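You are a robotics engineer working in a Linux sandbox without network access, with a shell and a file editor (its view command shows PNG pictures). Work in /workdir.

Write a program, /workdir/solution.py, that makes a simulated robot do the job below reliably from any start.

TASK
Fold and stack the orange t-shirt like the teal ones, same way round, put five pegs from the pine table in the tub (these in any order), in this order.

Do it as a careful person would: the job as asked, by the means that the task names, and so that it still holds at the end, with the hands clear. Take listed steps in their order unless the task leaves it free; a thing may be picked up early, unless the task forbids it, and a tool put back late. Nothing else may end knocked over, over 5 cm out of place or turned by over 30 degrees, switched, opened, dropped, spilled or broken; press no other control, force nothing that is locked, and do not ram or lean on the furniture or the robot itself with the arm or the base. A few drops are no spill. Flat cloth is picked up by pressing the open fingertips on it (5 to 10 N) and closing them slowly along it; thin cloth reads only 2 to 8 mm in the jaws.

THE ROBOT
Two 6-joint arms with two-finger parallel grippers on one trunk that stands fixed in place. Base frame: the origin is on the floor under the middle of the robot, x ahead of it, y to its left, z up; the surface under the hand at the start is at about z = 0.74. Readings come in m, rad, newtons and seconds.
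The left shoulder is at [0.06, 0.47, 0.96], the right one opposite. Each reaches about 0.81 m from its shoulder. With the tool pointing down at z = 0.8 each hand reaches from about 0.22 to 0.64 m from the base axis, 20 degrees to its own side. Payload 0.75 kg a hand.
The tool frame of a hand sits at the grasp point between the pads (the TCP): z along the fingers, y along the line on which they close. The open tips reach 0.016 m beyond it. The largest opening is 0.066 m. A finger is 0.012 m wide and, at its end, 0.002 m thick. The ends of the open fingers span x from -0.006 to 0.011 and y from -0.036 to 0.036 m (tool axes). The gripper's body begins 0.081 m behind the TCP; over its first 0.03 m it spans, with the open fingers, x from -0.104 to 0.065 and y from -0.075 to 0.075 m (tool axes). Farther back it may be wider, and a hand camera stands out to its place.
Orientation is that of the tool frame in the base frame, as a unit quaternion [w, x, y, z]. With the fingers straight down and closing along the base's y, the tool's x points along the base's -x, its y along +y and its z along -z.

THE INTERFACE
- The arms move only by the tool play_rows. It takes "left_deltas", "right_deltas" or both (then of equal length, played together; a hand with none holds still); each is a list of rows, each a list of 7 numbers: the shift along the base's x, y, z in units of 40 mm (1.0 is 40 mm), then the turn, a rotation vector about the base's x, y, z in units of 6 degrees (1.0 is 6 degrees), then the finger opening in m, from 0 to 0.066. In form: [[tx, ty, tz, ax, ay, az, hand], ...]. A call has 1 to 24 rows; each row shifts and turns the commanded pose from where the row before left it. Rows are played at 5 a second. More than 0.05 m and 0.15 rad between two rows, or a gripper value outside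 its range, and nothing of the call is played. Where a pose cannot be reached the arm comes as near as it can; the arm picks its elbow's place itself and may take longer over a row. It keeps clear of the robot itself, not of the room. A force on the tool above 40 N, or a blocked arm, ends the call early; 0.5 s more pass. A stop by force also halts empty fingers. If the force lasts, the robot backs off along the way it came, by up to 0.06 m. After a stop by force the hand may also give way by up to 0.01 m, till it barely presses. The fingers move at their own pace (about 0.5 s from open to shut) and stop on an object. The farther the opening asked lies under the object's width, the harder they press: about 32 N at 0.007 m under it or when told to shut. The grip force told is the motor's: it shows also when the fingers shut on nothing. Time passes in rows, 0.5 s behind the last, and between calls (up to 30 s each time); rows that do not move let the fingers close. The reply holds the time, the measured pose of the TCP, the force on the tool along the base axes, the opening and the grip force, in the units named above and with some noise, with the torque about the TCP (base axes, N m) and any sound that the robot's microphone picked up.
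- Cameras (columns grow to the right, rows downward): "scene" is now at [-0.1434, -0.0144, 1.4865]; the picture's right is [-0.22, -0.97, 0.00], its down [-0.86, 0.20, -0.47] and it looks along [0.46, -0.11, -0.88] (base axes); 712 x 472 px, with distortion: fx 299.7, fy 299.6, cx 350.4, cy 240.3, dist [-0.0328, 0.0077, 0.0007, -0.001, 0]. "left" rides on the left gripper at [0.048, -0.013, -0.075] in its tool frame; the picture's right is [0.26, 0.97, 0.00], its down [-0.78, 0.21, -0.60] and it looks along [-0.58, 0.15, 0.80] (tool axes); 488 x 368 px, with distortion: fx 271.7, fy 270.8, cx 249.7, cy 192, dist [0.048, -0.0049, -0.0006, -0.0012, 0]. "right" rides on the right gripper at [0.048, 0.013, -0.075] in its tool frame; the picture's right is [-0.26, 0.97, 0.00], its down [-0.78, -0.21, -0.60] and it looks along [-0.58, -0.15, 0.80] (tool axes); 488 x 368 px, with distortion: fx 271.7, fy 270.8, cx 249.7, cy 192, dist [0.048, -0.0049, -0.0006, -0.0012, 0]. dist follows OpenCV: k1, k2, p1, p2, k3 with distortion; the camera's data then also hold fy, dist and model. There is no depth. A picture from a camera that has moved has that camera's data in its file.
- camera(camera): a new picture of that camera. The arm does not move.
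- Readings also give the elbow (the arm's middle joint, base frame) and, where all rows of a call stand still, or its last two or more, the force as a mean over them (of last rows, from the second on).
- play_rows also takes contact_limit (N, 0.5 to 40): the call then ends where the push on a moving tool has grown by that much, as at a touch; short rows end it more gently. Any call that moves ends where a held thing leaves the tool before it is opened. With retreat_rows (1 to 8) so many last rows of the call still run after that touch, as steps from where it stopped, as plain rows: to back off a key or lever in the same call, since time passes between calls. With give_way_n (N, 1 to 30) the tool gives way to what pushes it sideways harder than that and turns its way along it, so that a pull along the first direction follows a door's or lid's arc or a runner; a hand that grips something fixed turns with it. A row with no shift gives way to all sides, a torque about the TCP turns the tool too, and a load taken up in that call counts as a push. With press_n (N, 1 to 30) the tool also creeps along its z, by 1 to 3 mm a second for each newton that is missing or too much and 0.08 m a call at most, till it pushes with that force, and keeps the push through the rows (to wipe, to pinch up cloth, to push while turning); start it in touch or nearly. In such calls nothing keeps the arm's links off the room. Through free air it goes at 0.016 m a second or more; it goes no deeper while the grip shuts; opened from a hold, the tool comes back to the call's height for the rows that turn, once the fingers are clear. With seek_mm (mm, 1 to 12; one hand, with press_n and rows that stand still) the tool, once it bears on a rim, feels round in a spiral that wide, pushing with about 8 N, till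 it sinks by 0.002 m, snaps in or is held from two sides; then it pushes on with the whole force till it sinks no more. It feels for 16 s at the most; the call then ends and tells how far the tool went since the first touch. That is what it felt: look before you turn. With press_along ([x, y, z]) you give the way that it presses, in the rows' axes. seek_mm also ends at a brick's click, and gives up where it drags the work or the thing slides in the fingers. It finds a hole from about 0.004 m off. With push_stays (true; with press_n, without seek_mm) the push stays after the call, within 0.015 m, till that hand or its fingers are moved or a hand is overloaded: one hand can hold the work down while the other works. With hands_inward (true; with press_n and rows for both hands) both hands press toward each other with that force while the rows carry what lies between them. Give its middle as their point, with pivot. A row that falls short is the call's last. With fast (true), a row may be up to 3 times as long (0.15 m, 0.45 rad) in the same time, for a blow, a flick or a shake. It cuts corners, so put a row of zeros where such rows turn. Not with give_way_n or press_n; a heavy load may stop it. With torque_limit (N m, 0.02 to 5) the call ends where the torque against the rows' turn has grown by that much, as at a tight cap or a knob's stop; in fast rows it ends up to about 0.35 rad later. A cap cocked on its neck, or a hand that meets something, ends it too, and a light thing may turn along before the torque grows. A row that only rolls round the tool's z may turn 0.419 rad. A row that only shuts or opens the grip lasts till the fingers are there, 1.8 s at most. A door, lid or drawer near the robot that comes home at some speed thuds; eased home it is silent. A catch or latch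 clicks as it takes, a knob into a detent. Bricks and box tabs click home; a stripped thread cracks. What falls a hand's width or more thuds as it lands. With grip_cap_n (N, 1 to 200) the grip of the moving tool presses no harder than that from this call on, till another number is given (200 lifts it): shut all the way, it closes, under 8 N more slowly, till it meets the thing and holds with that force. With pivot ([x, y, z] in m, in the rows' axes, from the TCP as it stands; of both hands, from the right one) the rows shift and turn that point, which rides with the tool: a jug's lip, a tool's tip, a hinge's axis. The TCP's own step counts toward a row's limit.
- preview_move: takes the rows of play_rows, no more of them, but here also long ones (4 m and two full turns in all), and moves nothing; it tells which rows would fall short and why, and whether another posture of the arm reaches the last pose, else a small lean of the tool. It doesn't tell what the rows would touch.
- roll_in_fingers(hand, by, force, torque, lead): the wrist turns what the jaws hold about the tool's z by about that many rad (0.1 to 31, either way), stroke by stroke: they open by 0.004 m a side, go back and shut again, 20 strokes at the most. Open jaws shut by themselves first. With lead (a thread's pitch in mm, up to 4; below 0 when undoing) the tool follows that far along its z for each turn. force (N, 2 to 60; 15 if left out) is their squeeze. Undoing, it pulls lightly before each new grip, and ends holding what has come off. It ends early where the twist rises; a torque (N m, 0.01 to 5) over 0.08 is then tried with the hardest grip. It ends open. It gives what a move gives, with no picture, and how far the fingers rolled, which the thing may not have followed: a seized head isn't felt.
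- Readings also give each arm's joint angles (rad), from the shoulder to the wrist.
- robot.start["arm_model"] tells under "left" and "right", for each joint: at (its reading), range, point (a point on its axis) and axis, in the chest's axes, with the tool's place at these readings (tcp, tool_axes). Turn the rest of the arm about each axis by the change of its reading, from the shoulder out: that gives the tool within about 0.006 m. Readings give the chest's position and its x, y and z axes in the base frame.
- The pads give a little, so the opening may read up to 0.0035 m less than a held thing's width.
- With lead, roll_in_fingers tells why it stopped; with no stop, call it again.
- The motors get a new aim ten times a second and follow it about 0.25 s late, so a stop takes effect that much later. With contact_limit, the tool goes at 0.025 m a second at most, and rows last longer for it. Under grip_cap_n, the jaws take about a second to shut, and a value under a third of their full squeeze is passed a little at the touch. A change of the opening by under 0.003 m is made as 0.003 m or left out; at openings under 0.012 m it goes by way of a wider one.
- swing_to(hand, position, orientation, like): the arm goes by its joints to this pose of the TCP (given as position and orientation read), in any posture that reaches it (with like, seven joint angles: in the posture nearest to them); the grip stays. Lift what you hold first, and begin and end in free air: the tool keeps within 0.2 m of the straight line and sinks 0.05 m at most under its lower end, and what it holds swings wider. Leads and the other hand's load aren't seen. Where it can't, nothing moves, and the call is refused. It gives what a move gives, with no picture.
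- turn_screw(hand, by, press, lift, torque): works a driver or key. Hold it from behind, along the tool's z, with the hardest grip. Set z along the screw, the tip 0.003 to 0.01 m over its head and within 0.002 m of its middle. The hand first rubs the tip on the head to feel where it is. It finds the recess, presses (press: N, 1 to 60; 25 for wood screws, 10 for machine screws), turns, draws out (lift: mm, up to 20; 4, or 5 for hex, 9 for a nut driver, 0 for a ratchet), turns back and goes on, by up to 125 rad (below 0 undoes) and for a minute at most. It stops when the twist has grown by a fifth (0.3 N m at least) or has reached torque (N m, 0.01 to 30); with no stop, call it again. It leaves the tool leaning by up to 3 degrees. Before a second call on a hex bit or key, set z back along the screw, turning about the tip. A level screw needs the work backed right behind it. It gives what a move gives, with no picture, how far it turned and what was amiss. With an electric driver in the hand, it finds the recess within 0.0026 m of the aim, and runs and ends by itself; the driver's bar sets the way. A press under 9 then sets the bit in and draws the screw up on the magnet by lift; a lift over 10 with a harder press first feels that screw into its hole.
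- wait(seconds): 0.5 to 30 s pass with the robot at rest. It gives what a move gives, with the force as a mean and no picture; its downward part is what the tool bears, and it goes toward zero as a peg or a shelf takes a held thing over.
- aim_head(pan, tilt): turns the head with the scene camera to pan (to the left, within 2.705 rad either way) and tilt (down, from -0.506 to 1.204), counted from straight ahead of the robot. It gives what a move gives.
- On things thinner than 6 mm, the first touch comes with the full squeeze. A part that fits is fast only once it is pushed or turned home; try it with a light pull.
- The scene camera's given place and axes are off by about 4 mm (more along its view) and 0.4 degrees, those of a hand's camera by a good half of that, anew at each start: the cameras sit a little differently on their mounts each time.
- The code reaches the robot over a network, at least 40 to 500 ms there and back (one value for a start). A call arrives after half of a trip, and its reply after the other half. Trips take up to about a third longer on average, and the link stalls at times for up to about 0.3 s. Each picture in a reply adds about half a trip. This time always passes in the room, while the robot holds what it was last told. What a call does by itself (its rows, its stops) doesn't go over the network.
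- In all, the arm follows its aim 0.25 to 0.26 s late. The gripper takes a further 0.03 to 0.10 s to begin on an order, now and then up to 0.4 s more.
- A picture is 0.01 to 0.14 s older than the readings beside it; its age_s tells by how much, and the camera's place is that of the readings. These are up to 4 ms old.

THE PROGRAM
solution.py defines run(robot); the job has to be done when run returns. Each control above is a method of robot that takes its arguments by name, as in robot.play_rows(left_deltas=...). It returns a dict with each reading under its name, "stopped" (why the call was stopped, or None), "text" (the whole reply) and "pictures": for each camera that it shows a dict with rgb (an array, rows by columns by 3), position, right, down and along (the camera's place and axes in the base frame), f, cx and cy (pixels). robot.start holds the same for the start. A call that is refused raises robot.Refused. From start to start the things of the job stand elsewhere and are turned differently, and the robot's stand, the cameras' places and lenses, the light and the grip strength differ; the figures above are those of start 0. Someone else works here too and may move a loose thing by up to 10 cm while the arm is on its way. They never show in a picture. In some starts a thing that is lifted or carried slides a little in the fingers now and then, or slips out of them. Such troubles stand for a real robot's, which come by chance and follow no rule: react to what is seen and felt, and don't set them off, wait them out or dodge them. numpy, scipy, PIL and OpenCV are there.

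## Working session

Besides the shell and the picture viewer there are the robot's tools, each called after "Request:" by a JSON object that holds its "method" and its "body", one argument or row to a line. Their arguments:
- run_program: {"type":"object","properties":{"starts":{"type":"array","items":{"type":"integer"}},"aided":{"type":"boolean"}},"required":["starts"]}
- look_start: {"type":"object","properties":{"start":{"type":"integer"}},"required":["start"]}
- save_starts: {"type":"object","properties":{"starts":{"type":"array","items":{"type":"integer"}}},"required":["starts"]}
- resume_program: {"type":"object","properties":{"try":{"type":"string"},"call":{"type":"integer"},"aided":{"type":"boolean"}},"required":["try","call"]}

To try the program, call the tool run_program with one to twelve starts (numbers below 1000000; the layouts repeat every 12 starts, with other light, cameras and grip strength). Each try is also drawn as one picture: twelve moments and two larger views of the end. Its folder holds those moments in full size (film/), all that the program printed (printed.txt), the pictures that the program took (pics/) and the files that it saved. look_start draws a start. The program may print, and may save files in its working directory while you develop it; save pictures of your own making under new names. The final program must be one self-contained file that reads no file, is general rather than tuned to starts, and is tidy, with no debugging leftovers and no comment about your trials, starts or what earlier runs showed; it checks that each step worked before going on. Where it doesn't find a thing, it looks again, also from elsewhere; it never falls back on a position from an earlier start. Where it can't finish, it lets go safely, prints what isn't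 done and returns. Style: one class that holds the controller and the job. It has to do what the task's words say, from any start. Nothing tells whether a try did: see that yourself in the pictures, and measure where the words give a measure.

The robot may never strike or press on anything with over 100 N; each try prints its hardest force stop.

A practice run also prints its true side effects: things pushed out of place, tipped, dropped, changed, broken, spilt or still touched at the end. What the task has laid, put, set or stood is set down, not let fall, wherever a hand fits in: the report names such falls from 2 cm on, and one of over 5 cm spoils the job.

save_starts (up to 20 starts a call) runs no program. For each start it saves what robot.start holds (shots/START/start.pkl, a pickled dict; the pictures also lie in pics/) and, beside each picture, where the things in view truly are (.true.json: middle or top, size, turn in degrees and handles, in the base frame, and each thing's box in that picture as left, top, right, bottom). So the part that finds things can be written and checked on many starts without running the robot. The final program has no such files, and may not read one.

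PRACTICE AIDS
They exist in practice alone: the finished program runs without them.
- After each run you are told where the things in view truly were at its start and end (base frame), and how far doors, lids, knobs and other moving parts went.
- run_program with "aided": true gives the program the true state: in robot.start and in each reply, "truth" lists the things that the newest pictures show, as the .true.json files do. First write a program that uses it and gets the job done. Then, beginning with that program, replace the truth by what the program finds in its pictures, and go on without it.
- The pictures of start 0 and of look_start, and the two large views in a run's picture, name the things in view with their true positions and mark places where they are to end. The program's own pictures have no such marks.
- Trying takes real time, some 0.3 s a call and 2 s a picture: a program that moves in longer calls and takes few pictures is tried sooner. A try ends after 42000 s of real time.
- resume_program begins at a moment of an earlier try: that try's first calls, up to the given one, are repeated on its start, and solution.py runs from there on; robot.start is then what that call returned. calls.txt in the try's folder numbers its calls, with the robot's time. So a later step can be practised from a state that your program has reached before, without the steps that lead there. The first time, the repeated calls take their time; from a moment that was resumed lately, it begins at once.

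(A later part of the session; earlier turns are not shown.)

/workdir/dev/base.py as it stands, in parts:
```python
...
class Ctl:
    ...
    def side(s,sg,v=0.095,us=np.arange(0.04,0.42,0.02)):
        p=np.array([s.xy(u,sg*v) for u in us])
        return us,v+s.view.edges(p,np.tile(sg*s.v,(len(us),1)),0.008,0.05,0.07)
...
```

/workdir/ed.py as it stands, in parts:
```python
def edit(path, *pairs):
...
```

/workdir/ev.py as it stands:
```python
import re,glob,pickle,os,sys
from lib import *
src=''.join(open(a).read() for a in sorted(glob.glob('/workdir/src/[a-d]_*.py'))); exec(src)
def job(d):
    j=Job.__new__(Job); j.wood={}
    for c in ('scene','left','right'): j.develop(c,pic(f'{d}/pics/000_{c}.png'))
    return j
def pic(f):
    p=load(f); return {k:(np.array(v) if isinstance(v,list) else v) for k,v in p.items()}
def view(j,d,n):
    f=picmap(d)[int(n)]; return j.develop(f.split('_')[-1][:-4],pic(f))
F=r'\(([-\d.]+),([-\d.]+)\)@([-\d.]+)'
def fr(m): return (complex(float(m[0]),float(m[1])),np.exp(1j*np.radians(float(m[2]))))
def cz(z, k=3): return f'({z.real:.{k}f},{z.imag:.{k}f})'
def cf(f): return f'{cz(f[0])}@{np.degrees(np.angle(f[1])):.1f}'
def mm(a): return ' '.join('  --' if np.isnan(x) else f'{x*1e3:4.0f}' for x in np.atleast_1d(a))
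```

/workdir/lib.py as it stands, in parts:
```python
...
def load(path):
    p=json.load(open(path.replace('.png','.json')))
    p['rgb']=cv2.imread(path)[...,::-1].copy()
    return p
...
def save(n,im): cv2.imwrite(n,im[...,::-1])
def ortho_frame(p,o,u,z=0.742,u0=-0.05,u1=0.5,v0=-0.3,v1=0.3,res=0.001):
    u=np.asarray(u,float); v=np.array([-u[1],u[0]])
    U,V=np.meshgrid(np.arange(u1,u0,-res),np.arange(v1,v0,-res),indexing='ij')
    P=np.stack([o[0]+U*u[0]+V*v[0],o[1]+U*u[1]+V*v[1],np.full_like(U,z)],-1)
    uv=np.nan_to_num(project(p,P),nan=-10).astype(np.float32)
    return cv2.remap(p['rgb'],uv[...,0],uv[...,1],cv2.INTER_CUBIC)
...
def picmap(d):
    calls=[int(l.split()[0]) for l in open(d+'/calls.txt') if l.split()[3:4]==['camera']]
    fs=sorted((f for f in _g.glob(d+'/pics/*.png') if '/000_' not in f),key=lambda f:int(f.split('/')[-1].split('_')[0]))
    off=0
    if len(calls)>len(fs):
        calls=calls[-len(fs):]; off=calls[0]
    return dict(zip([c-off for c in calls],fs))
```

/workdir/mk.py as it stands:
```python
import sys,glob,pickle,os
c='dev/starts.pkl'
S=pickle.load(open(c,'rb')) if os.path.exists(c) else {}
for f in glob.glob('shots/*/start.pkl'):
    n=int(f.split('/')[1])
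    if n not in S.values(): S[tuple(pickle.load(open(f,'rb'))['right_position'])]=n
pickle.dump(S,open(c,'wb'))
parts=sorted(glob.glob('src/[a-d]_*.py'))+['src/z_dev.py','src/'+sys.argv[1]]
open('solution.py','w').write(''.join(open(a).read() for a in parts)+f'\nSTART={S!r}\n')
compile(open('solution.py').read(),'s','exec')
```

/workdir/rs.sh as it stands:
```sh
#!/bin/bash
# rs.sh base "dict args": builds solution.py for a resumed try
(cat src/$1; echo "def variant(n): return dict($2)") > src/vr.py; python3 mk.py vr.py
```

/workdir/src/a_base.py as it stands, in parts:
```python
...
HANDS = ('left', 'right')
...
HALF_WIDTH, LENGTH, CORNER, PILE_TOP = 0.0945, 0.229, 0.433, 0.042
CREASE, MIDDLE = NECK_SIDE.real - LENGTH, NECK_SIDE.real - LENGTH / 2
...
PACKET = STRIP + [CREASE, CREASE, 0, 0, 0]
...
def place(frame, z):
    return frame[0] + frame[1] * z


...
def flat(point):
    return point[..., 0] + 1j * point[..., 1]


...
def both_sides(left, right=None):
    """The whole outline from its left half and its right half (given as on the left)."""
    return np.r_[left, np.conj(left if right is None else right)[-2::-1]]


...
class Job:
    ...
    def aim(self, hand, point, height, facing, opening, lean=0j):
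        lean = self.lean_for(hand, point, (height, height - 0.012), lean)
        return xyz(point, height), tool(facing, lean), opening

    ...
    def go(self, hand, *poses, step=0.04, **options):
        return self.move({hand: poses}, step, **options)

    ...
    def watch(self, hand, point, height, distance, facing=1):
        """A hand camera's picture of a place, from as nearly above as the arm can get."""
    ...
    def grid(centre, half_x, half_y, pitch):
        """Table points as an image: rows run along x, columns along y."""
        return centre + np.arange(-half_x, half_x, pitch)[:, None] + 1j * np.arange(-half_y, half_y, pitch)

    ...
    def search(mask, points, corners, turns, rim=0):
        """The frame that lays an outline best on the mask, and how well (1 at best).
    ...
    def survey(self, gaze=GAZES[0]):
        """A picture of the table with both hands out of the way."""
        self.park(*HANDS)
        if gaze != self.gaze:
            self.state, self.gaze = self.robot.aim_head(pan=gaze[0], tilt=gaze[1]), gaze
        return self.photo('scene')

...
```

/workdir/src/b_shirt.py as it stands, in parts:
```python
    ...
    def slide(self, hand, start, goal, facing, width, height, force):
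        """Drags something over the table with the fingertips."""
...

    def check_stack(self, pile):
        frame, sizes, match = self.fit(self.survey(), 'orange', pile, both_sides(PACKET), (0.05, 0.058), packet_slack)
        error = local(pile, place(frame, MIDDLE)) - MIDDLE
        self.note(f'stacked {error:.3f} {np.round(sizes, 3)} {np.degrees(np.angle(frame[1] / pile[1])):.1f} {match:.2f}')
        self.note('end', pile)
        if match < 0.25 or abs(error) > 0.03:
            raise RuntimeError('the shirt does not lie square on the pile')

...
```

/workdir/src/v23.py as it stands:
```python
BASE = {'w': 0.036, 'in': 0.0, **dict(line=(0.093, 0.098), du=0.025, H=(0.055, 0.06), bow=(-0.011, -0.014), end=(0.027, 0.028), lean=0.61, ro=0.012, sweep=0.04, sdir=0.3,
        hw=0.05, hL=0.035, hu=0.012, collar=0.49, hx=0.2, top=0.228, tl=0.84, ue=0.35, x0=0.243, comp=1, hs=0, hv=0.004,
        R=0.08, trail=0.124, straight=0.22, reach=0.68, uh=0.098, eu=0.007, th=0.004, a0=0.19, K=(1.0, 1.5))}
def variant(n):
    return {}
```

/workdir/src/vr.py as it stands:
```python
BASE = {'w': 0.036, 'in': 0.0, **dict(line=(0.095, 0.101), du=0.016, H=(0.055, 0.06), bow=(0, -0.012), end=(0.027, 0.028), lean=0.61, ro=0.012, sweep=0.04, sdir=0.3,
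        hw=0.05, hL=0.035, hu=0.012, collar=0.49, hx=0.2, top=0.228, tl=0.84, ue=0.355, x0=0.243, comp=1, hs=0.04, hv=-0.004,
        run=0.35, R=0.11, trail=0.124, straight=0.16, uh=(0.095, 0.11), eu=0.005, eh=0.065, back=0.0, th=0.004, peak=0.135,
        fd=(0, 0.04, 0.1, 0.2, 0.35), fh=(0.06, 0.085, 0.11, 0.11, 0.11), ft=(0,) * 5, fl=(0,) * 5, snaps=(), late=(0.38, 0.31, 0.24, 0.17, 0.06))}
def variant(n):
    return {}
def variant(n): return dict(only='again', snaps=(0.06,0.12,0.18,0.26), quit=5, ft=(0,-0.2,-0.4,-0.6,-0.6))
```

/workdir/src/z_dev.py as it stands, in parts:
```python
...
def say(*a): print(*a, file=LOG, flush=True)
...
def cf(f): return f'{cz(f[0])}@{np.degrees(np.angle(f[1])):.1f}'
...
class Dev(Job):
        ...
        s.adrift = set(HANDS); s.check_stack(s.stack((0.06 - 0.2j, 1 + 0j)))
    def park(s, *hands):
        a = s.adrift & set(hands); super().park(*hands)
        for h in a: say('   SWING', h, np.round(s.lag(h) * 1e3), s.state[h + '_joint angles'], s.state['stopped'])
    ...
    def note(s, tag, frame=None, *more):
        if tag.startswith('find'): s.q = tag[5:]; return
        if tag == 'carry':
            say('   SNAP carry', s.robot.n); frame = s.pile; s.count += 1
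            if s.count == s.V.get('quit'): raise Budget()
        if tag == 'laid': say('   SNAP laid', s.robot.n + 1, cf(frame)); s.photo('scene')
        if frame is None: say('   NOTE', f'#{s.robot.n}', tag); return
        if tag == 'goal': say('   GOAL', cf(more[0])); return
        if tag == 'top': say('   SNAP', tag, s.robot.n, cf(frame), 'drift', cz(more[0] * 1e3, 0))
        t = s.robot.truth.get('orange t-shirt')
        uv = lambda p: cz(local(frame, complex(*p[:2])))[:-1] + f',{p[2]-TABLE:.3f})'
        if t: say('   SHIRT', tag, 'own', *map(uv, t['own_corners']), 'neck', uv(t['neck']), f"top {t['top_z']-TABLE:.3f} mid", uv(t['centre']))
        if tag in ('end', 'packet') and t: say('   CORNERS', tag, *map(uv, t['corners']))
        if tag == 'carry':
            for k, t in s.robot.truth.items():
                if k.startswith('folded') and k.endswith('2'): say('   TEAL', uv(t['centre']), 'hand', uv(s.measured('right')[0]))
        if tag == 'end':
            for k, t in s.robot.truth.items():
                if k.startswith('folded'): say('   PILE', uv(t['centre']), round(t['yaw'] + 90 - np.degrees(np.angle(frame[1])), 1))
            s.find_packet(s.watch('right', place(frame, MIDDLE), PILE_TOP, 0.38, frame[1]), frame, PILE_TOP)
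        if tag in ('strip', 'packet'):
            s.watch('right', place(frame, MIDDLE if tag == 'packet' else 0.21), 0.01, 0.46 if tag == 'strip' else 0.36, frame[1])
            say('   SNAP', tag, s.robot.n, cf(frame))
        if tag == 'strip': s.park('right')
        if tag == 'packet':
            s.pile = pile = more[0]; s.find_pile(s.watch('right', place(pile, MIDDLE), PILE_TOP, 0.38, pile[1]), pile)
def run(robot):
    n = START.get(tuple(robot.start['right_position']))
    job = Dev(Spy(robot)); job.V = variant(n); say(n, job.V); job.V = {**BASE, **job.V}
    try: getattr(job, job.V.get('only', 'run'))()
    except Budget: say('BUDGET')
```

View /tmp/a.png

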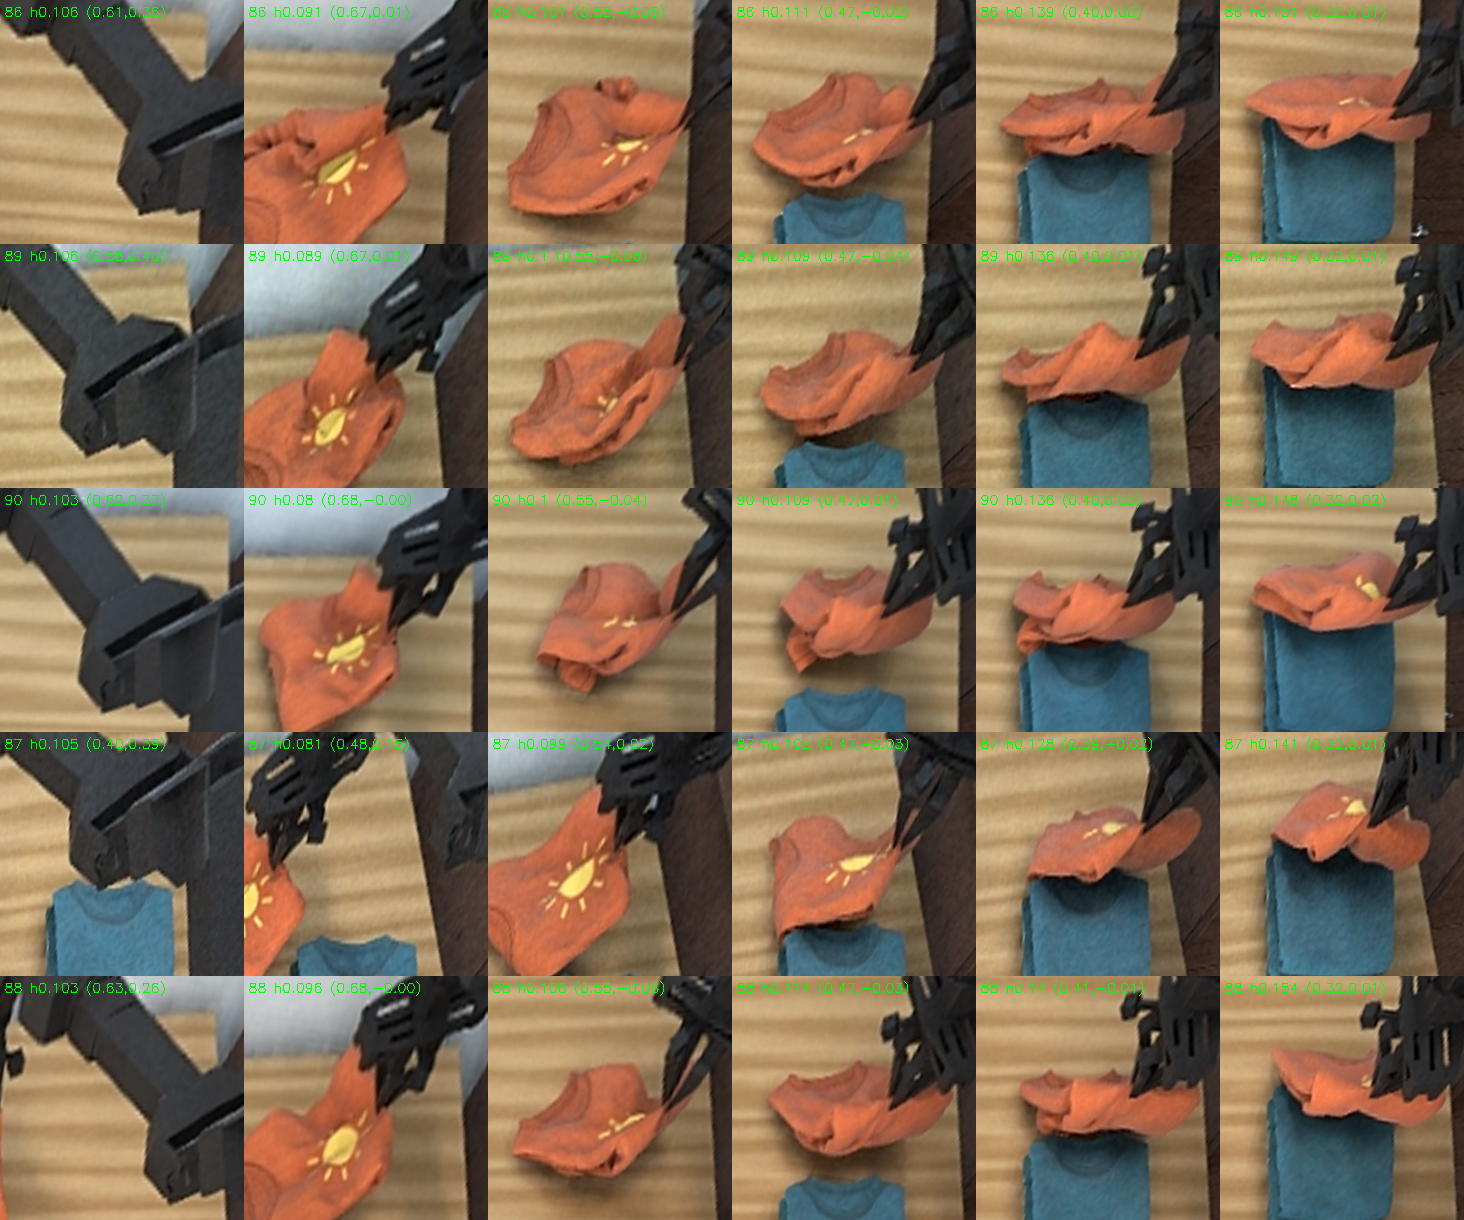

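```bash
cd /workdir && ls runs | cut -c1-3 | uniq -c | tail -9; python3 q.py 027 030 031 2>&1 | cut -c1-130
```

```text
      1 021
      1 022
      1 023
      1 024
     12 025
     12 027
     12 028
     12 030
     12 031
027 48  226  207   86   -6 |    2   -2   11    9 |    2   12    3    8 |  -24   -1   56  -40 
027 49  230  212   87   -4 |    2    1   23    1 |    6    9    6    6 |  -13    5   48    1 hs: 0
027 50  225  198   89    4 |   -8    7   -2    8 |    4    9    6    3 |    4    6   39    4 
027 51  229  193   90   -7 |    5    3   15   -3 |    4    8    4    5 |  -17    2   36    1 hs: 0
027 52  233  204   85   -4 |    3    5    5    9 |    6   10    2   18 |   -7    7   50    1 
027 53  228  194   90    2 |    6   -5    0    5 |    4    9    2    4 |    8   -2   36    3 hs: 0
027 54  229  202   88    1 |    5   -6   -5   20 |    4   10    2   12 |    8   -2   36  -34 
027 55  224  198   90   -2 |    2   -4   -5   15 |    4    9    1    6 |   11    1   44    1 hs: 0
027 56  229  212   85   -2 |    3   -1    7   16 |    2   13    4   16 |   -5    0   41    1 
027 57  221  211   88    2 |   -5    0   11   11 |    4    8    9    3 |    9    7   40    1 hs: 0
027 58  233  207   89    2 |    4    1    1   16 |    3   10    5    6 |    9    4   43  -29 
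027 59  227  199   91   -2 |   10  -10   -0   11 |    4    6    3    8 |    7   -8   42    1 hs: 0
        228  203   89   -2 |    3   -1    3   10 |    4    9    4    6 |    5    2   42    1
          3    6    2    3 |    4    5    8    6 |    1    2    2    5 |   11    4    6   16
030 72  234  201   85   -4 |    3    3   -3   17 |    4    8    2   17 |    1   10   49  -17 
030 73  218  189   91    9 |  -11    8  -16   25 |    2    6    4    2 |   32   11   40   -8 du: 0.027, line: (0.089, 0.094)
030 74  234  192   82    7 |   -0   10    3   -1 |    7   11   19    3 |   37    6   53    1 
030 75  231  175   89  -10 |   15    2   22  -13 |    6    9    4    1 |  -18    3   37   -3 du: 0.027, line: (0.089, 0.094)
030 76  233  192   91   -8 |    8    1   17    1 |    3    8    2    5 |  -18    0   51    1 
030 77  239  204   85   -4 |    9    2    7   10 |    6    9    4   13 |   -8    5   46  -10 du: 0.027, line: (0.089, 0.094)
030 78  228  201   87   -3 |    1    0   13   -1 |    3    8    9   10 |   -5    7   40    1 
030 79  231  189   89   -0 |   -2    3   -8    8 |    3    6    4    7 |   14   15   46  -11 du: 0.027, line: (0.089, 0.094)
030 80  237  211   83   -2 |    6    3    1   23 |    3   13    3   21 |   -8    6   46  -40 
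030 81  230  186   90    2 |    7   -4  -10    6 |    2   10    6    1 |   12   -0   40    4 du: 0.027, line: (0.089, 0.094)
030 82  235  205   85   -1 |    5    2    3   13 |    2   10    6   14 |    3    7   38    1 
030 83  228  200   89   -2 |   -2    3   12    1 |    2    6   12    3 |    1   14   37    1 du: 0.027, line: (0.089, 0.094)
        232  196   88   -2 |    4    3    3    7 |    3    9    4    6 |    1    6   43   -1
          5   10    3    5 |    6    4   11   11 |    2    2    5    7 |   17    4    5   12
031 84  231  205   85   -1 |    3    0   11    4 |    4   12    6   10 |  -12    2   42    1 
031 85  230  202   87    3 |    4   -1   -2   14 |    2   10    7    5 |    5   -3   46    1 
031 86  237  233   85    6 |    7    6   16   25 |    4   10   13    3 |   28    5   50    1 
031 87  217  189   89    2 |   -9   -1   -8    7 |    8    6    3    5 |   21    7   37    7 
031 88  238  204   86    0 |    8    1    7    8 |    3   12    6   10 |   -3    1   39    1 
031 89  235  198   88    6 |   23  -10  -11   27 |    5    8    5    7 |   43  -15   47    1 
031 90  222  183   93    3 |    3   -8  -18   17 |    3    6    1    2 |   31   -3   41  -13 
031 91  224  190   89   -1 |    4   -9  -10   11 |    3    9    1    7 |   13   -3   48    1 
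031 92  225  200   88   -3 |    6   -6    8    4 |    3    9    8    4 |    1   -4   40    1 
031 93  226  196   87    1 |   -1   -1    4    3 |    6    9    4    9 |    8    6   39    6 
031 94  233  199   89   -2 |    3    4   14   -3 |    3    7    6    4 |   -6    8   38    1 
031 95  227  193   88   -6 |   -7    9   -2    6 |    4    7    3    9 |   15   17   34    5 
        228  199   88    0 |    3   -1    1    7 |    4    9    5    6 |   10    2   40    1
          6   12    2    3 |    8    6   10    9 |    2    2    3    3 |   16    8    5    5
          L    W fill  rot | over: near far r l  | stick near far r l  | neck v,u top low
```

```bash
cd /workdir && mkdir -p dev/v23 && cp src/*.py dev/v23/ && for n in 031_start89 031_start86 030_start80; do echo $n; grep -E "teal|let_go|SHIRT end" runs/$n/log.txt | tail -8 | cut -c1-170; done; grep -E "^ *(10[0-9]|11[0-2])\b" runs/031_start89/calls.txt | cut -c1-100; cat ed.py
```

```text
031_start89
   FIND #68 scene teal (0.028,-0.500)@-4.4 mid (0.364,-0.526) [-5.0, -5.0] 0.92 0.92
   FIND #72 right teal (0.034,-0.483)@-7.4 mid (0.369,-0.526) [-6.0, -6.0] 0.78 0.94
   PEEK #75 right teal 21 [8, 10] (2.8,1.3)
   PEEK #77 right teal 21 [9, 11] (-3.2,7.3)
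   FIND #94 scene teal (0.028,-0.499)@-4.6 mid (0.364,-0.526) [-5.0, -5.0] 0.94 0.92
let_go    #104 t=163/1730 r tip=[0.265,-0.509,0.071] lag=[7,-1,-6] L=1 F=[4,1,7] o=35.1 g=0 
let_go    #105 t=164/1739 r tip=[0.273,-0.511,0.137] lag=[-1,1,-12] L=1 F=[1,1,-10] o=35.1 g=0 
   SHIRT end own (0.379,0.079,0.047) (0.405,-0.042,0.049) (0.368,0.040,0.051) (0.376,-0.006,0.062) neck (0.423,0.048,0.043) top 0.089 mid (0.313,0.019,0.056)
031_start86
   FIND #86 scene teal (0.032,-0.525)@2.5 mid (0.369,-0.510) [-5.0, -5.0] 0.93 0.89
   FIND #90 right teal (0.018,-0.537)@0.7 mid (0.355,-0.533) [-5.0, -5.0] 0.85 0.94
   PEEK #93 right teal 20 [6, 10] (-3.1,12.9)
   PEEK #95 right teal 22 [10, 12] (-0.6,0.7)
   FIND #114 scene teal (0.032,-0.525)@2.5 mid (0.370,-0.510) [-5.0, -5.0] 0.95 0.90
let_go    #124 t=190/1981 r tip=[0.267,-0.498,0.072] lag=[7,0,-7] L=0 F=[4,0,6] o=35.3 g=0 
let_go    #125 t=191/2001 r tip=[0.274,-0.499,0.137] lag=[0,2,-12] L=1 F=[-1,-1,-11] o=35.3 g=0 
   SHIRT end own (0.417,0.097,0.051) (0.397,-0.096,0.054) (0.395,0.058,0.046) (0.379,0.004,0.051) neck (0.443,0.039,0.043) top 0.092 mid (0.330,0.017,0.053)
030_start80
   FIND #72 scene teal (0.037,-0.740)@16.8 mid (0.360,-0.642) [-4.0, -4.0] 0.94 0.84
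   FIND #76 right teal (0.045,-0.737)@17.5 mid (0.367,-0.635) [-7.0, -7.0] 0.77 0.94
   PEEK #79 right teal 22 [8, 11] (-1.9,9.1)
   PEEK #81 right teal 22 [10, 12] (-3.2,6.5)
   FIND #99 scene teal (0.035,-0.736)@16.3 mid (0.359,-0.642) [-5.0, -5.0] 0.87 0.68
let_go    #105 t=181/1772 r tip=[0.262,-0.658,0.066] lag=[7,-4,-1] L=1 F=[3,-1,7] o=35.3 g=0 
let_go    #106 t=183/1778 r tip=[0.267,-0.664,0.132] lag=[2,2,-7] L=1 F=[0,0,-10] o=35.3 g=0 
   SHIRT end own (0.370,0.154,0.002) (0.411,-0.037,0.056) (0.387,0.060,0.047) (0.374,-0.033,0.059) neck (0.446,0.007,0.043) top 0.088 mid (0.326,0.017,0.054)
100 158.1 s camera
101 159.5 s play_rows
102 159.7 s camera
103 161.9 s play_rows
104 163.0 s play_rows
105 164.3 s play_rows
106 167.8 s play_rows
107 168.0 s camera
108 169.8 s play_rows
109 170.1 s camera
110 171.9 s play_rows
111 172.1 s camera
112 174.8 s play_rows
def edit(path, *pairs):
    s=open(path).read()
    for a,b in zip(pairs[::2],pairs[1::2]):
        if isinstance(a,tuple):
            assert s.count(a[0])==1,(s.count(a[0]),a[0]); i=s.index(a[0]); k=s.index(a[1],i+1) if a[1] else len(s); s=s[:i]+b+s[k:]
        else:
            assert s.count(a)==1,(s.count(a),a); s=s.replace(a,b)
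    open(path,'w').write(s)
```

View /workdir/runs/031_start86/film.png

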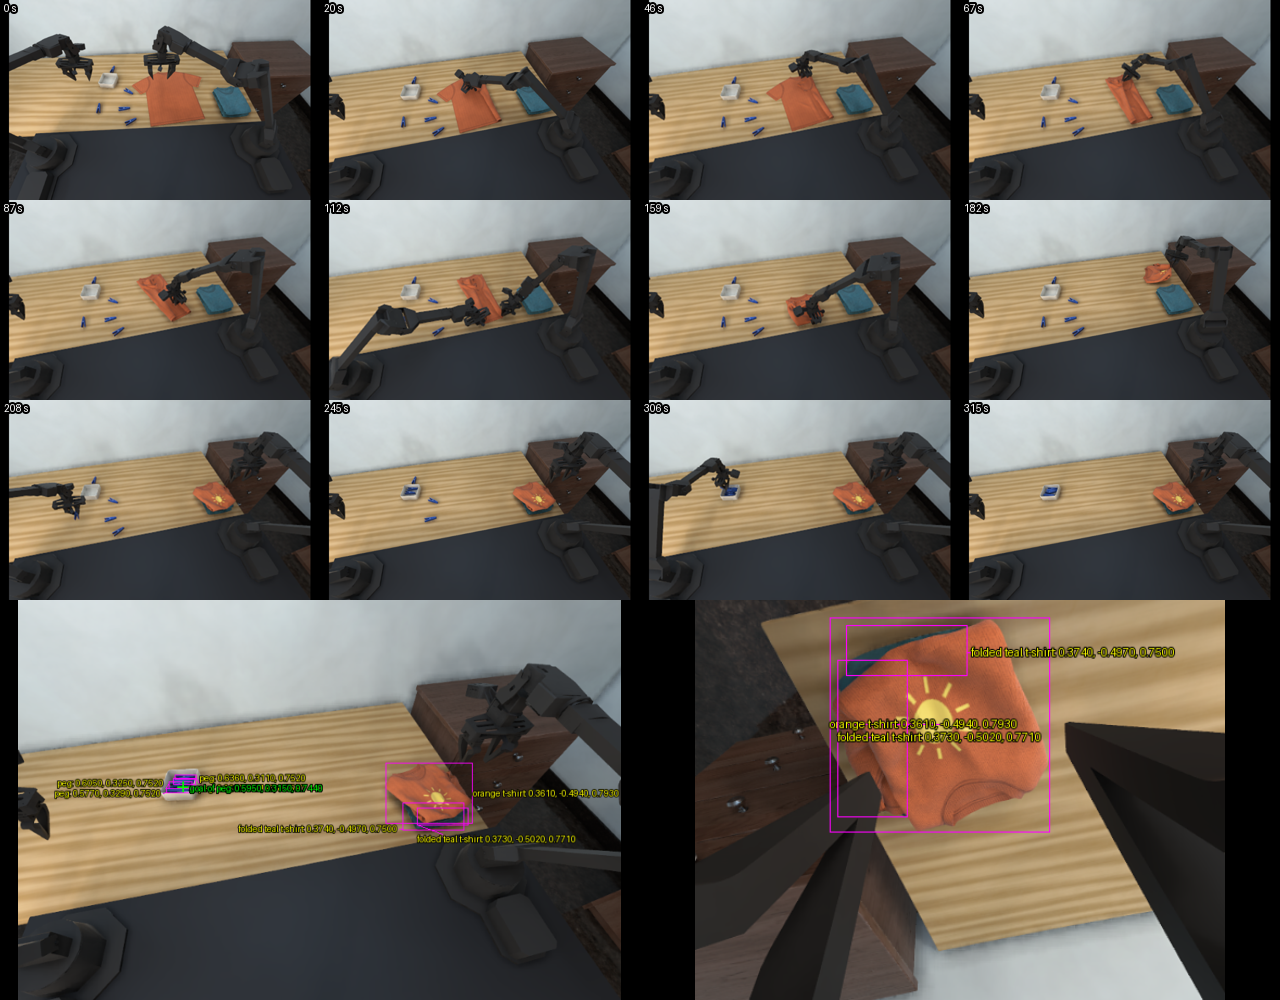

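```bash
cd /workdir && python3 - <<'E'
from ed import edit
edit('src/b_shirt.py',"    def check_stack(self, pile):",'''    def overhang(self, view, pile):
        """How far the shirt stands out over the pile at most, at which point of the pile's edge, and which way."""
        points = self.grid(0j, 0.19, 0.17, 0.002)
        mask = (self.mask(view, 'orange', place(pile, points + MIDDLE), PILE_TOP + 0.014) > 0).astype(np.uint8)
        cloth, sides = points[cv2.morphologyEx(mask, cv2.MORPH_OPEN, np.ones((3, 3))) > 0], []
        for out, edge, span in ((1, LENGTH / 2, 0.05), (-1, LENGTH / 2, 0.05), (1j, HALF_WIDTH, 0.06), (-1j, HALF_WIDTH, 0.06)):
            beyond = cloth / out - edge
            along = beyond[beyond.real > beyond.real.max() - 0.008].imag.mean()
            sides.append((beyond.real.max(), MIDDLE + out * (edge + 1j * np.clip(along, -span, span)), out))
        self.note('over ' + ' '.join(f'{s[0]*1e3:.0f}' for s in sides))
        return max(sides, key=lambda side: side[0])

    def pat(self, pile, excess, edge, out):
        """Pushes cloth that stands out over the pile's edge back with the sides of the open fingers."""
        V = self.V
        start, goal = place(pile, edge + out * (excess + 0.025)), place(pile, edge + out * V['pg'])
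        facing = pile[1] * (1 if out.imag == 0 else -1j)
        self.go('right', *[self.aim('right', start, height, facing, V['pw']) for height in (0.14, V['ph'])])
        lag = self.lag('right')
        self.go('right', *[self.aim('right', point + flat(lag), V['ph'] + lag[2], facing, V['pw']) for point in (goal, goal)], step=0.01)
        self.go('right', *[self.aim('right', start, height, facing, V['pw']) for height in (V['ph'] + lag[2], 0.14)], step=0.025)

    def check_stack(self, pile):''')
edit('src/z_dev.py',"    def park(s, *hands):",'''    def patting(s):
        pile, seen, offset = min(PATS, key=lambda p: abs(p[0] - s.robot.start['time_s']))[1:]
        pile, seen = [(f[0], np.exp(1j * np.radians(f[1]))) for f in (pile, seen)]
        s.adrift = set(HANDS); s.survey()
        for k in range(s.V['pn'] + 1):
            s.park('right')
            view = s.watch('right', place(pile, MIDDLE), PILE_TOP, 0.38, pile[1])
            say('   SNAP pat', s.robot.n, cf(seen)); s.note('pat', pile)
            worst = s.overhang(view, seen)
            if k < s.V['pn']: s.pat((pile[0] + offset, pile[1]), *worst)
    def park(s, *hands):''',"if tag == 'carry':\n            for k","if tag in ('carry', 'pat'):\n            for k",
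"def run(robot):","""PATS = [(164, (0.028-0.500j, -4.4), (0.034-0.483j, -7.4), 0.0043j), (191, (0.032-0.525j, 2.5), (0.018-0.537j, 0.7), -0.002+0.007j), (183, (0.037-0.74j, 16.8), (0.045-0.737j, 17.5), -0.0025+0.008j)]
def run(robot):""")
edit('src/v23.py',"K=(1.0, 1.5)","K=(1.0, 1.5), pg=0.008, pw=0.05, ph=0.03, pn=2")
E
cat > pats.py <<'E'
from ev import *
rows=[]
for d in sys.argv[1:]:
    d=glob.glob(f'runs/{d}*')[0]; L=open(d+'/log.txt').read(); pm=picmap(d); row=[]
    S=re.findall(r'SNAP pat (\d+) '+F,L); off=max(pm)-int(S[-1][0]) if 'patting' in L[:200] else 0
    print(d); print('\n'.join(l[3:150] for l in L.split('\n') if re.search('SHIRT pat|NOTE.*over|^pat',l) or 'TEAL' in l and off))
    for n,*f in S:
        f=fr(f); res=0.0014
        im=ortho_frame(load(pm[int(n)+off]),[f[0].real,f[0].imag],[f[1].real,f[1].imag],0.795,.17,.5,-.15,.15,res).astype(np.float32); im=np.clip(im*200/np.percentile(im[...,0],90),0,255).astype(np.uint8)
        P=both_sides(PACKET); cv2.polylines(im,[np.round(np.c_[(.15-P.imag)/res,(.5-P.real)/res]).astype(np.int32)],True,(0,255,255),1)
        cv2.putText(im,d[5:],(3,14),0,0.45,(0,0,255),1); row.append(im)
    rows+=row
while len(rows)%6: rows.append(rows[0]*0)
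save('/tmp/a.png',np.vstack([np.hstack(rows[i:i+6]) for i in range(0,len(rows),6)]))
E
./rs.sh v23.py "only='patting'"
```

```text
(no output)
```

Request:
{"method": "resume_program", "body": {
  "try": "031_start89",
  "call": 105,
  "aided": true
}}

```text
start 89: the program ran to its end; ended at 203 s after 26 calls; force stops 0; side effects: none; picture: runs/032_start89/film.png
truly, at the start (base frame, m): orange t-shirt middle [0.43, -0.168, 0.742], its own corners (two of the hem, then the upper outer ends) [[0.209, -0.348, 0.742], [0.189, -0.016, 0.742], [0.529, 0.091, 0.743], [0.56, -0.412, 0.743]], the middle of its top edge [0.632, -0.155, 0.742], 100% lying open; peg middle [0.568, 0.142, 0.748], turned 24.0 degrees; peg tub top [0.572, 0.384, 0.744], turned 38.0 degrees; peg middle [0.341, 0.242, 0.748], turned -97.0 degrees; peg middle [0.289, 0.104, 0.748], turned -61.0 degrees; peg middle [0.696, 0.165, 0.748], turned 57.0 degrees; peg middle [0.255, 0.244, 0.748], turned 159.0 degrees; tub middle [0.572, 0.384, 0.762], turned 38.0 degrees
truly, at the end (base frame, m): orange t-shirt middle [0.342, -0.507, 0.795], its own corners (two of the hem, then the upper outer ends) [[0.416, -0.457, 0.788], [0.428, -0.576, 0.789], [0.4, -0.489, 0.791], [0.402, -0.537, 0.802]], the middle of its top edge [0.454, -0.489, 0.785], 27% lying open; peg middle [0.568, 0.142, 0.748], turned 24.0 degrees; peg tub top [0.572, 0.384, 0.744], turned 38.0 degrees; peg middle [0.341, 0.242, 0.748], turned -97.0 degrees; peg middle [0.289, 0.104, 0.748], turned -61.0 degrees; peg middle [0.696, 0.165, 0.748], turned 57.0 degrees; peg middle [0.255, 0.244, 0.748], turned 159.0 degrees; folded teal t-shirt middle [0.369, -0.523, 0.771], turned -95.0 degrees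; folded teal t-shirt middle [0.367, -0.523, 0.75], turned -96.0 degrees; tub middle [0.572, 0.384, 0.762], turned 38.0 degrees
```

Request:
{"method": "resume_program", "body": {
  "try": "031_start86",
  "call": 125,
  "aided": true
}}

```text
start 86: the program ran to its end; ended at 224 s after 19 calls; force stops 0; side effects: none; picture: runs/033_start86/film.png
truly, at the start (base frame, m): orange t-shirt middle [0.473, -0.122, 0.742], its own corners (two of the hem, then the upper outer ends) [[0.259, -0.31, 0.742], [0.226, 0.021, 0.742], [0.562, 0.141, 0.743], [0.612, -0.361, 0.743]], the middle of its top edge [0.675, -0.102, 0.742], 100% lying open; peg middle [0.372, 0.347, 0.748], turned 4.0 degrees; peg tub top [0.597, 0.313, 0.744], turned -99.0 degrees; peg middle [0.732, 0.304, 0.748], turned -12.0 degrees; peg middle [0.358, 0.184, 0.748], turned -87.0 degrees; peg middle [0.265, 0.137, 0.748], turned -62.0 degrees; peg middle [0.496, 0.165, 0.748], turned -126.0 degrees; tub middle [0.597, 0.313, 0.762], turned -99.0 degrees
truly, at the end (base frame, m): orange t-shirt middle [0.359, -0.493, 0.792], its own corners (two of the hem, then the upper outer ends) [[0.443, -0.408, 0.79], [0.437, -0.596, 0.795], [0.423, -0.448, 0.786], [0.409, -0.502, 0.791]], the middle of its top edge [0.472, -0.467, 0.783], 31% lying open; peg middle [0.372, 0.347, 0.748], turned 4.0 degrees; peg tub top [0.597, 0.313, 0.744], turned -99.0 degrees; peg middle [0.732, 0.304, 0.748], turned -12.0 degrees; peg middle [0.358, 0.184, 0.748], turned -87.0 degrees; peg middle [0.265, 0.137, 0.748], turned -62.0 degrees; peg middle [0.496, 0.165, 0.748], turned -126.0 degrees; folded teal t-shirt middle [0.372, -0.499, 0.771], turned -86.0 degrees; folded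 teal t-shirt middle [0.374, -0.497, 0.75], turned -89.0 degrees
```

```bash
cd /workdir; python3 pats.py 032 033; ls runs/032*/pics runs/033*/pics; grep -c . runs/032*/log.txt; head -30 runs/032*/log.txt | cut -c1-200
```

```text
runs/032_start89
SHIRT pat own (0.379,0.079,0.047) (0.404,-0.042,0.049) (0.368,0.040,0.051) (0.376,-0.006,0.062) neck (0.423,0.048,0.043) top 0.089 mid (0.312,0.019
TEAL (0.341,0.004,0.031) hand (0.339,-0.002,0.313)
NOTE #7 over -10 23 24 -11
       #8 t=177/9 r tip=[0.408,-0.382,0.02] lag=[8,0,10] L=2 F=[4,0,6] o=50.0 g=0 
       #9 t=179/22 r tip=[0.41,-0.426,0.031] lag=[11,4,9] L=2 F=[12,3,-9] o=50.0 g=0 
       #10 t=181/36 r tip=[0.414,-0.381,0.134] lag=[2,-1,6] L=1 F=[-1,-1,-9] o=50.0 g=0 
SHIRT pat own (0.381,0.075,0.048) (0.404,-0.042,0.049) (0.368,0.040,0.051) (0.375,-0.006,0.062) neck (0.423,0.048,0.045) top 0.088 mid (0.313,0.018
TEAL (0.341,0.004,0.031) hand (0.340,-0.002,0.313)
NOTE #13 over -10 23 22 -9
       #17 t=192/43 r tip=[0.199,-0.459,0.083] lag=[0,0,-1] L=1 F=[2,-2,8] o=50.0 g=0 
       #18 t=194/55 r tip=[0.247,-0.463,0.027] lag=[-1,0,2] L=0 F=[-10,1,8] o=50.0 g=0 
       #22 t=198/66 r tip=[0.233,-0.462,0.026] lag=[0,0,0] L=0 F=[10,-1,-8] o=50.0 g=0 
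SHIRT pat own (0.384,0.073,0.048) (0.405,-0.045,0.049) (0.370,0.040,0.051) (0.376,-0.008,0.062) neck (0.424,0.044,0.045) top 0.086 mid (0.314,0.017
TEAL (0.342,0.003,0.031) hand (0.340,-0.002,0.313)
NOTE #26 over -10 11 22 -11
runs/033_start86
SHIRT pat own (0.418,0.097,0.051) (0.397,-0.096,0.054) (0.395,0.058,0.046) (0.380,0.004,0.051) neck (0.443,0.039,0.043) top 0.092 mid (0.330,0.017,
TEAL (0.342,0.008,0.031) hand (0.339,-0.003,0.313)
NOTE #7 over 6 7 26 15
       #8 t=203/11 r tip=[0.386,-0.359,0.021] lag=[9,2,9] L=1 F=[5,2,6] o=50.0 g=0 
       #9 t=205/25 r tip=[0.393,-0.401,0.03] lag=[12,4,9] L=2 F=[-4,1,-9] o=50.0 g=0 
       #10 t=207/38 r tip=[0.392,-0.355,0.136] lag=[3,-2,4] L=1 F=[-2,-2,-8] o=50.0 g=0 
SHIRT pat own (0.419,0.090,0.051) (0.394,-0.103,0.052) (0.396,0.052,0.046) (0.378,-0.002,0.051) neck (0.443,0.030,0.043) top 0.089 mid (0.329,0.012
TEAL (0.342,0.005,0.031) hand (0.340,-0.003,0.311)
NOTE #13 over 6 7 12 17
       #14 t=216/48 r tip=[0.367,-0.638,0.02] lag=[8,-2,10] L=2 F=[4,-2,5] o=50.0 g=0 
       #15 t=217/60 r tip=[0.373,-0.603,0.032] lag=[9,-5,8] L=2 F=[12,-7,-8] o=50.0 g=0 
       #16 t=219/76 r tip=[0.373,-0.641,0.135] lag=[2,1,5] L=1 F=[-1,2,-10] o=50.0 g=0 
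SHIRT pat own (0.416,0.099,0.050) (0.402,-0.089,0.055) (0.394,0.060,0.046) (0.378,0.007,0.051) neck (0.442,0.039,0.043) top 0.088 mid (0.328,0.018,
TEAL (0.341,0.011,0.031) hand (0.339,-0.001,0.312)
NOTE #19 over 6 9 18 13
runs/032_start89/pics:
135_scene.json
135_scene.png
137_right.json
137_right.png
144_right.json
144_right.png
159_right.json
159_right.png

runs/033_start86/pics:
157_scene.json
157_scene.png
159_right.json
159_right.png
166_right.json
166_right.png
173_right.json
173_right.png
31
None {'only': 'patting'}
park      #1 t=168/2 l tip=[0.26,0.48,0.281] lag=[0,0,-1] L=1 F=[1,1,5] o=65.9 g=0 
park      #1 t=168/2 r tip=[0.265,-0.479,0.289] lag=[-5,-1,-9] L=2 F=[2,1,-8] o=65.9 g=0 
   SWING left [ 1. -0.  0.] [-0.052, -0.529, 0.0, 2.147, 0.0, 1.525, -0.058] None
   SWING right [-1.  0.  2.] [-0.058, -0.508, 0.0, 2.138, 0.003, 1.532, -0.058] None
watch     #6 t=173/6 r tip=[0.366,-0.529,0.313] lag=[1,2,6] L=28 F=[-14,3,-8] o=65.9 g=0 
   SNAP pat 7 (0.034,-0.483)@-7.4
   SHIRT pat own (0.379,0.079,0.047) (0.404,-0.042,0.049) (0.368,0.040,0.051) (0.376,-0.006,0.062) neck (0.423,0.048,0.043) top 0.089 mid (0.312,0.019,0.056)
   TEAL (0.341,0.004,0.031) hand (0.339,-0.002,0.313)
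   NOTE #7 over -10 23 24 -11
pat       #8 t=177/9 r tip=[0.408,-0.382,0.02] lag=[8,0,10] L=2 F=[4,0,6] o=50.0 g=0 
pat       #9 t=179/22 r tip=[0.41,-0.426,0.031] lag=[11,4,9] L=2 F=[12,3,-9] o=50.0 g=0 
pat       #10 t=181/36 r tip=[0.414,-0.381,0.134] lag=[2,-1,6] L=1 F=[-1,-1,-9] o=50.0 g=0 
park      #11 t=185/38 r tip=[0.258,-0.481,0.277] lag=[2,1,3] L=1 F=[2,1,-8] o=65.9 g=0 
watch     #12 t=186/39 r tip=[0.367,-0.528,0.313] lag=[-1,1,5] L=29 F=[-14,4,-8] o=65.9 g=0 
   SNAP pat 13 (0.034,-0.483)@-7.4
   SHIRT pat own (0.381,0.075,0.048) (0.404,-0.042,0.049) (0.368,0.040,0.051) (0.375,-0.006,0.062) neck (0.423,0.048,0.045) top 0.088 mid (0.313,0.018,0.056)
   TEAL (0.341,0.004,0.031) hand (0.340,-0.002,0.313)
   NOTE #13 over -10 23 22 -9
pat       #17 t=192/43 r tip=[0.199,-0.459,0.083] lag=[0,0,-1] L=1 F=[2,-2,8] o=50.0 g=0 
   !! right hand out of reach, approached as far as the arm can: row 1 (row 1: the arm would meet the robot's body; short by 0.042 m and 0.0 rad)
pat       #18 t=194/55 r tip=[0.247,-0.463,0.027] lag=[-1,0,2] L=0 F=[-10,1,8] o=50.0 g=0 
pat       #22 t=198/66 r tip=[0.233,-0.462,0.026] lag=[0,0,0] L=0 F=[10,-1,-8] o=50.0 g=0 
   !! right hand out of reach, approached as far as the arm can: row 1 (row 1: the arm would meet the robot's body; short by 0.029 m and 0.017 rad)
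park      #23 t=200/69 r tip=[0.261,-0.481,0.282] lag=[-1,1,-2] L=1 F=[-8,2,-8] o=65.9 g=0 
   SWING right [-0.  1. -1.] [-0.056, -0.529, 0.0, 2.142, 0.002, 1.525, -0.059] None
watch     #25 t=203/71 r tip=[0.367,-0.528,0.313] lag=[0,1,5] L=29 F=[-14,4,-7] o=65.9 g=0 
   SNAP pat 26 (0.034,-0.483)@-7.4
   SHIRT pat own (0.384,0.073,0.048) (0.405,-0.045,0.049) (0.370,0.040,0.051) (0.376,-0.008,0.062) neck (0.424,0.044,0.045) top 0.086 mid (0.314,0.017,0.055)
   TEAL (0.342,0.003,0.031) hand (0.340,-0.002,0.313)
```

View /tmp/a.png

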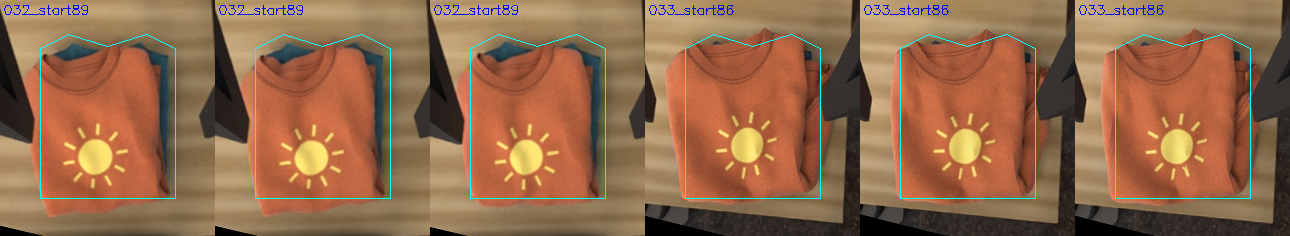

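```bash
cd /workdir && python3 - <<'E'
from ed import edit
edit('src/z_dev.py',"            if k < s.V['pn']: s.pat(","""            if k < s.V['pn'] and s.V.get('drag'):
                at, by, f = s.V['drag'][k]; P = (pile[0] + offset, pile[1])
                s.slide('right', place(P, at), place(P, at + by), -1j * pile[1], 0.05, 0.05, f)
            elif k < s.V['pn']: s.pat(""")
E
./rs.sh v23.py "only='patting', drag=[(0.375+0.03j, 0.008-0.018j, 0), (0.37+0.02j, 0.004-0.012j, 4)]"
```

```text
(no output)
```

Request:
{"method": "resume_program", "body": {
  "try": "031_start89",
  "call": 105,
  "aided": true
}}

```text
start 89: the program ran to its end; ended at 199 s after 21 calls; force stops 0; side effects: none; picture: runs/034_start89/film.png
truly, at the start (base frame, m): orange t-shirt middle [0.43, -0.168, 0.742], its own corners (two of the hem, then the upper outer ends) [[0.209, -0.348, 0.742], [0.189, -0.016, 0.742], [0.529, 0.091, 0.743], [0.56, -0.412, 0.743]], the middle of its top edge [0.632, -0.155, 0.742], 100% lying open; peg middle [0.568, 0.142, 0.748], turned 24.0 degrees; peg tub top [0.572, 0.384, 0.744], turned 38.0 degrees; peg middle [0.341, 0.242, 0.748], turned -97.0 degrees; peg middle [0.289, 0.104, 0.748], turned -61.0 degrees; peg middle [0.696, 0.165, 0.748], turned 57.0 degrees; peg middle [0.255, 0.244, 0.748], turned 159.0 degrees; tub middle [0.572, 0.384, 0.762], turned 38.0 degrees
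truly, at the end (base frame, m): orange t-shirt middle [0.341, -0.507, 0.795], its own corners (two of the hem, then the upper outer ends) [[0.412, -0.45, 0.787], [0.428, -0.573, 0.79], [0.399, -0.49, 0.79], [0.401, -0.537, 0.802]], the middle of its top edge [0.454, -0.488, 0.783], 28% lying open; peg middle [0.568, 0.142, 0.748], turned 24.0 degrees; peg tub top [0.572, 0.384, 0.744], turned 38.0 degrees; peg middle [0.341, 0.242, 0.748], turned -97.0 degrees; peg middle [0.289, 0.104, 0.748], turned -61.0 degrees; peg middle [0.696, 0.165, 0.748], turned 57.0 degrees; peg middle [0.255, 0.244, 0.748], turned 159.0 degrees; folded teal t-shirt middle [0.368, -0.522, 0.771], turned -94.0 degrees; folded teal t-shirt middle [0.367, -0.523, 0.75], turned -96.0 degrees; tub middle [0.572, 0.384, 0.762], turned 38.0 degrees
```

```bash
cd /workdir && ./rs.sh v23.py "only='patting', ph=0.047, pg=-0.015, pn=1"
```

```text
(no output)
```

Request:
{"method": "resume_program", "body": {
  "try": "031_start89",
  "call": 105,
  "aided": true
}}

```text
start 89: the program ran to its end; ended at 187 s after 13 calls; force stops 0; side effects: none; picture: runs/035_start89/film.png
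truly, at the start (base frame, m): orange t-shirt middle [0.43, -0.168, 0.742], its own corners (two of the hem, then the upper outer ends) [[0.209, -0.348, 0.742], [0.189, -0.016, 0.742], [0.529, 0.091, 0.743], [0.56, -0.412, 0.743]], the middle of its top edge [0.632, -0.155, 0.742], 100% lying open; peg middle [0.568, 0.142, 0.748], turned 24.0 degrees; peg tub top [0.572, 0.384, 0.744], turned 38.0 degrees; peg middle [0.341, 0.242, 0.748], turned -97.0 degrees; peg middle [0.289, 0.104, 0.748], turned -61.0 degrees; peg middle [0.696, 0.165, 0.748], turned 57.0 degrees; peg middle [0.255, 0.244, 0.748], turned 159.0 degrees; tub middle [0.572, 0.384, 0.762], turned 38.0 degrees
truly, at the end (base frame, m): orange t-shirt middle [0.341, -0.508, 0.796], its own corners (two of the hem, then the upper outer ends) [[0.415, -0.468, 0.789], [0.428, -0.573, 0.789], [0.397, -0.488, 0.793], [0.401, -0.535, 0.802]], the middle of its top edge [0.443, -0.489, 0.785], 26% lying open; peg middle [0.568, 0.142, 0.748], turned 24.0 degrees; peg tub top [0.572, 0.384, 0.744], turned 38.0 degrees; peg middle [0.341, 0.242, 0.748], turned -97.0 degrees; peg middle [0.289, 0.104, 0.748], turned -61.0 degrees; peg middle [0.696, 0.165, 0.748], turned 57.0 degrees; peg middle [0.255, 0.244, 0.748], turned 159.0 degrees; folded teal t-shirt middle [0.368, -0.522, 0.771], turned -94.0 degrees; folded teal t-shirt middle [0.367, -0.523, 0.75], turned -96.0 degrees; tub middle [0.572, 0.384, 0.762], turned 38.0 degrees
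```

```bash
cd /workdir; python3 pats.py 034 035; grep -E "^(slide|press)" runs/034*/log.txt | cut -c1-120
```

```text
runs/034_start89
SHIRT pat own (0.379,0.079,0.047) (0.404,-0.042,0.049) (0.368,0.040,0.051) (0.376,-0.006,0.062) neck (0.423,0.048,0.043) top 0.089 mid (0.312,0.019
TEAL (0.341,0.004,0.031) hand (0.339,-0.003,0.313)
NOTE #7 over -10 23 24 -11
SHIRT pat own (0.379,0.079,0.047) (0.404,-0.042,0.050) (0.369,0.039,0.051) (0.376,-0.007,0.062) neck (0.423,0.046,0.043) top 0.088 mid (0.313,0.018
TEAL (0.341,0.004,0.031) hand (0.340,-0.001,0.313)
NOTE #14 over -10 23 26 -9
SHIRT pat own (0.379,0.079,0.047) (0.404,-0.042,0.050) (0.369,0.038,0.050) (0.375,-0.008,0.062) neck (0.424,0.045,0.043) top 0.086 mid (0.313,0.017
TEAL (0.341,0.004,0.031) hand (0.340,-0.002,0.313)
NOTE #21 over -10 23 26 -9
runs/035_start89
SHIRT pat own (0.379,0.079,0.047) (0.404,-0.042,0.049) (0.368,0.040,0.051) (0.376,-0.006,0.062) neck (0.423,0.048,0.043) top 0.089 mid (0.312,0.019
TEAL (0.341,0.004,0.031) hand (0.339,-0.003,0.313)
NOTE #7 over -10 23 24 -11
       #8 t=177/9 r tip=[0.409,-0.383,0.038] lag=[7,1,9] L=2 F=[4,0,6] o=50.0 g=0 
       #9 t=179/24 r tip=[0.409,-0.447,0.047] lag=[11,2,9] L=2 F=[11,2,-8] o=50.0 g=0 
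       #10 t=182/36 r tip=[0.416,-0.38,0.134] lag=[1,-2,6] L=1 F=[-1,-1,-9] o=50.0 g=0 
SHIRT pat own (0.383,0.062,0.049) (0.404,-0.042,0.049) (0.367,0.040,0.053) (0.375,-0.006,0.062) neck (0.413,0.043,0.045) top 0.086 mid (0.313,0.016
TEAL (0.341,0.004,0.031) hand (0.341,-0.001,0.313)
NOTE #13 over -12 23 10 -9
slide     #8 t=177/9 r tip=[0.398,-0.493,0.077] lag=[6,-2,8] L=2 F=[3,-1,6] o=50.0 g=0 
press     #9 t=178/17 r tip=[0.399,-0.493,0.052] lag=[7,-2,8] L=1 F=[3,1,7] o=50.0 g=0 
slide     #10 t=179/30 r tip=[0.408,-0.514,0.054] lag=[3,1,6] L=1 F=[-13,2,2] o=50.0 g=0 
slide     #11 t=180/39 r tip=[0.408,-0.516,0.064] lag=[2,2,6] L=1 F=[-2,1,-9] o=50.0 g=0 
slide     #15 t=190/50 r tip=[0.392,-0.501,0.077] lag=[7,-3,8] L=1 F=[3,0,6] o=50.0 g=0 
press     #16 t=191/56 r tip=[0.393,-0.504,0.05] lag=[8,-1,8] L=2 F=[2,1,8] o=50.0 g=0 
slide     #17 t=192/66 r tip=[0.396,-0.516,0.051] lag=[5,0,7] L=1 F=[-12,4,3] o=50.0 g=0 
slide     #18 t=193/77 r tip=[0.399,-0.518,0.066] lag=[3,1,4] L=1 F=[-2,0,-10] o=50.0 g=0 
```

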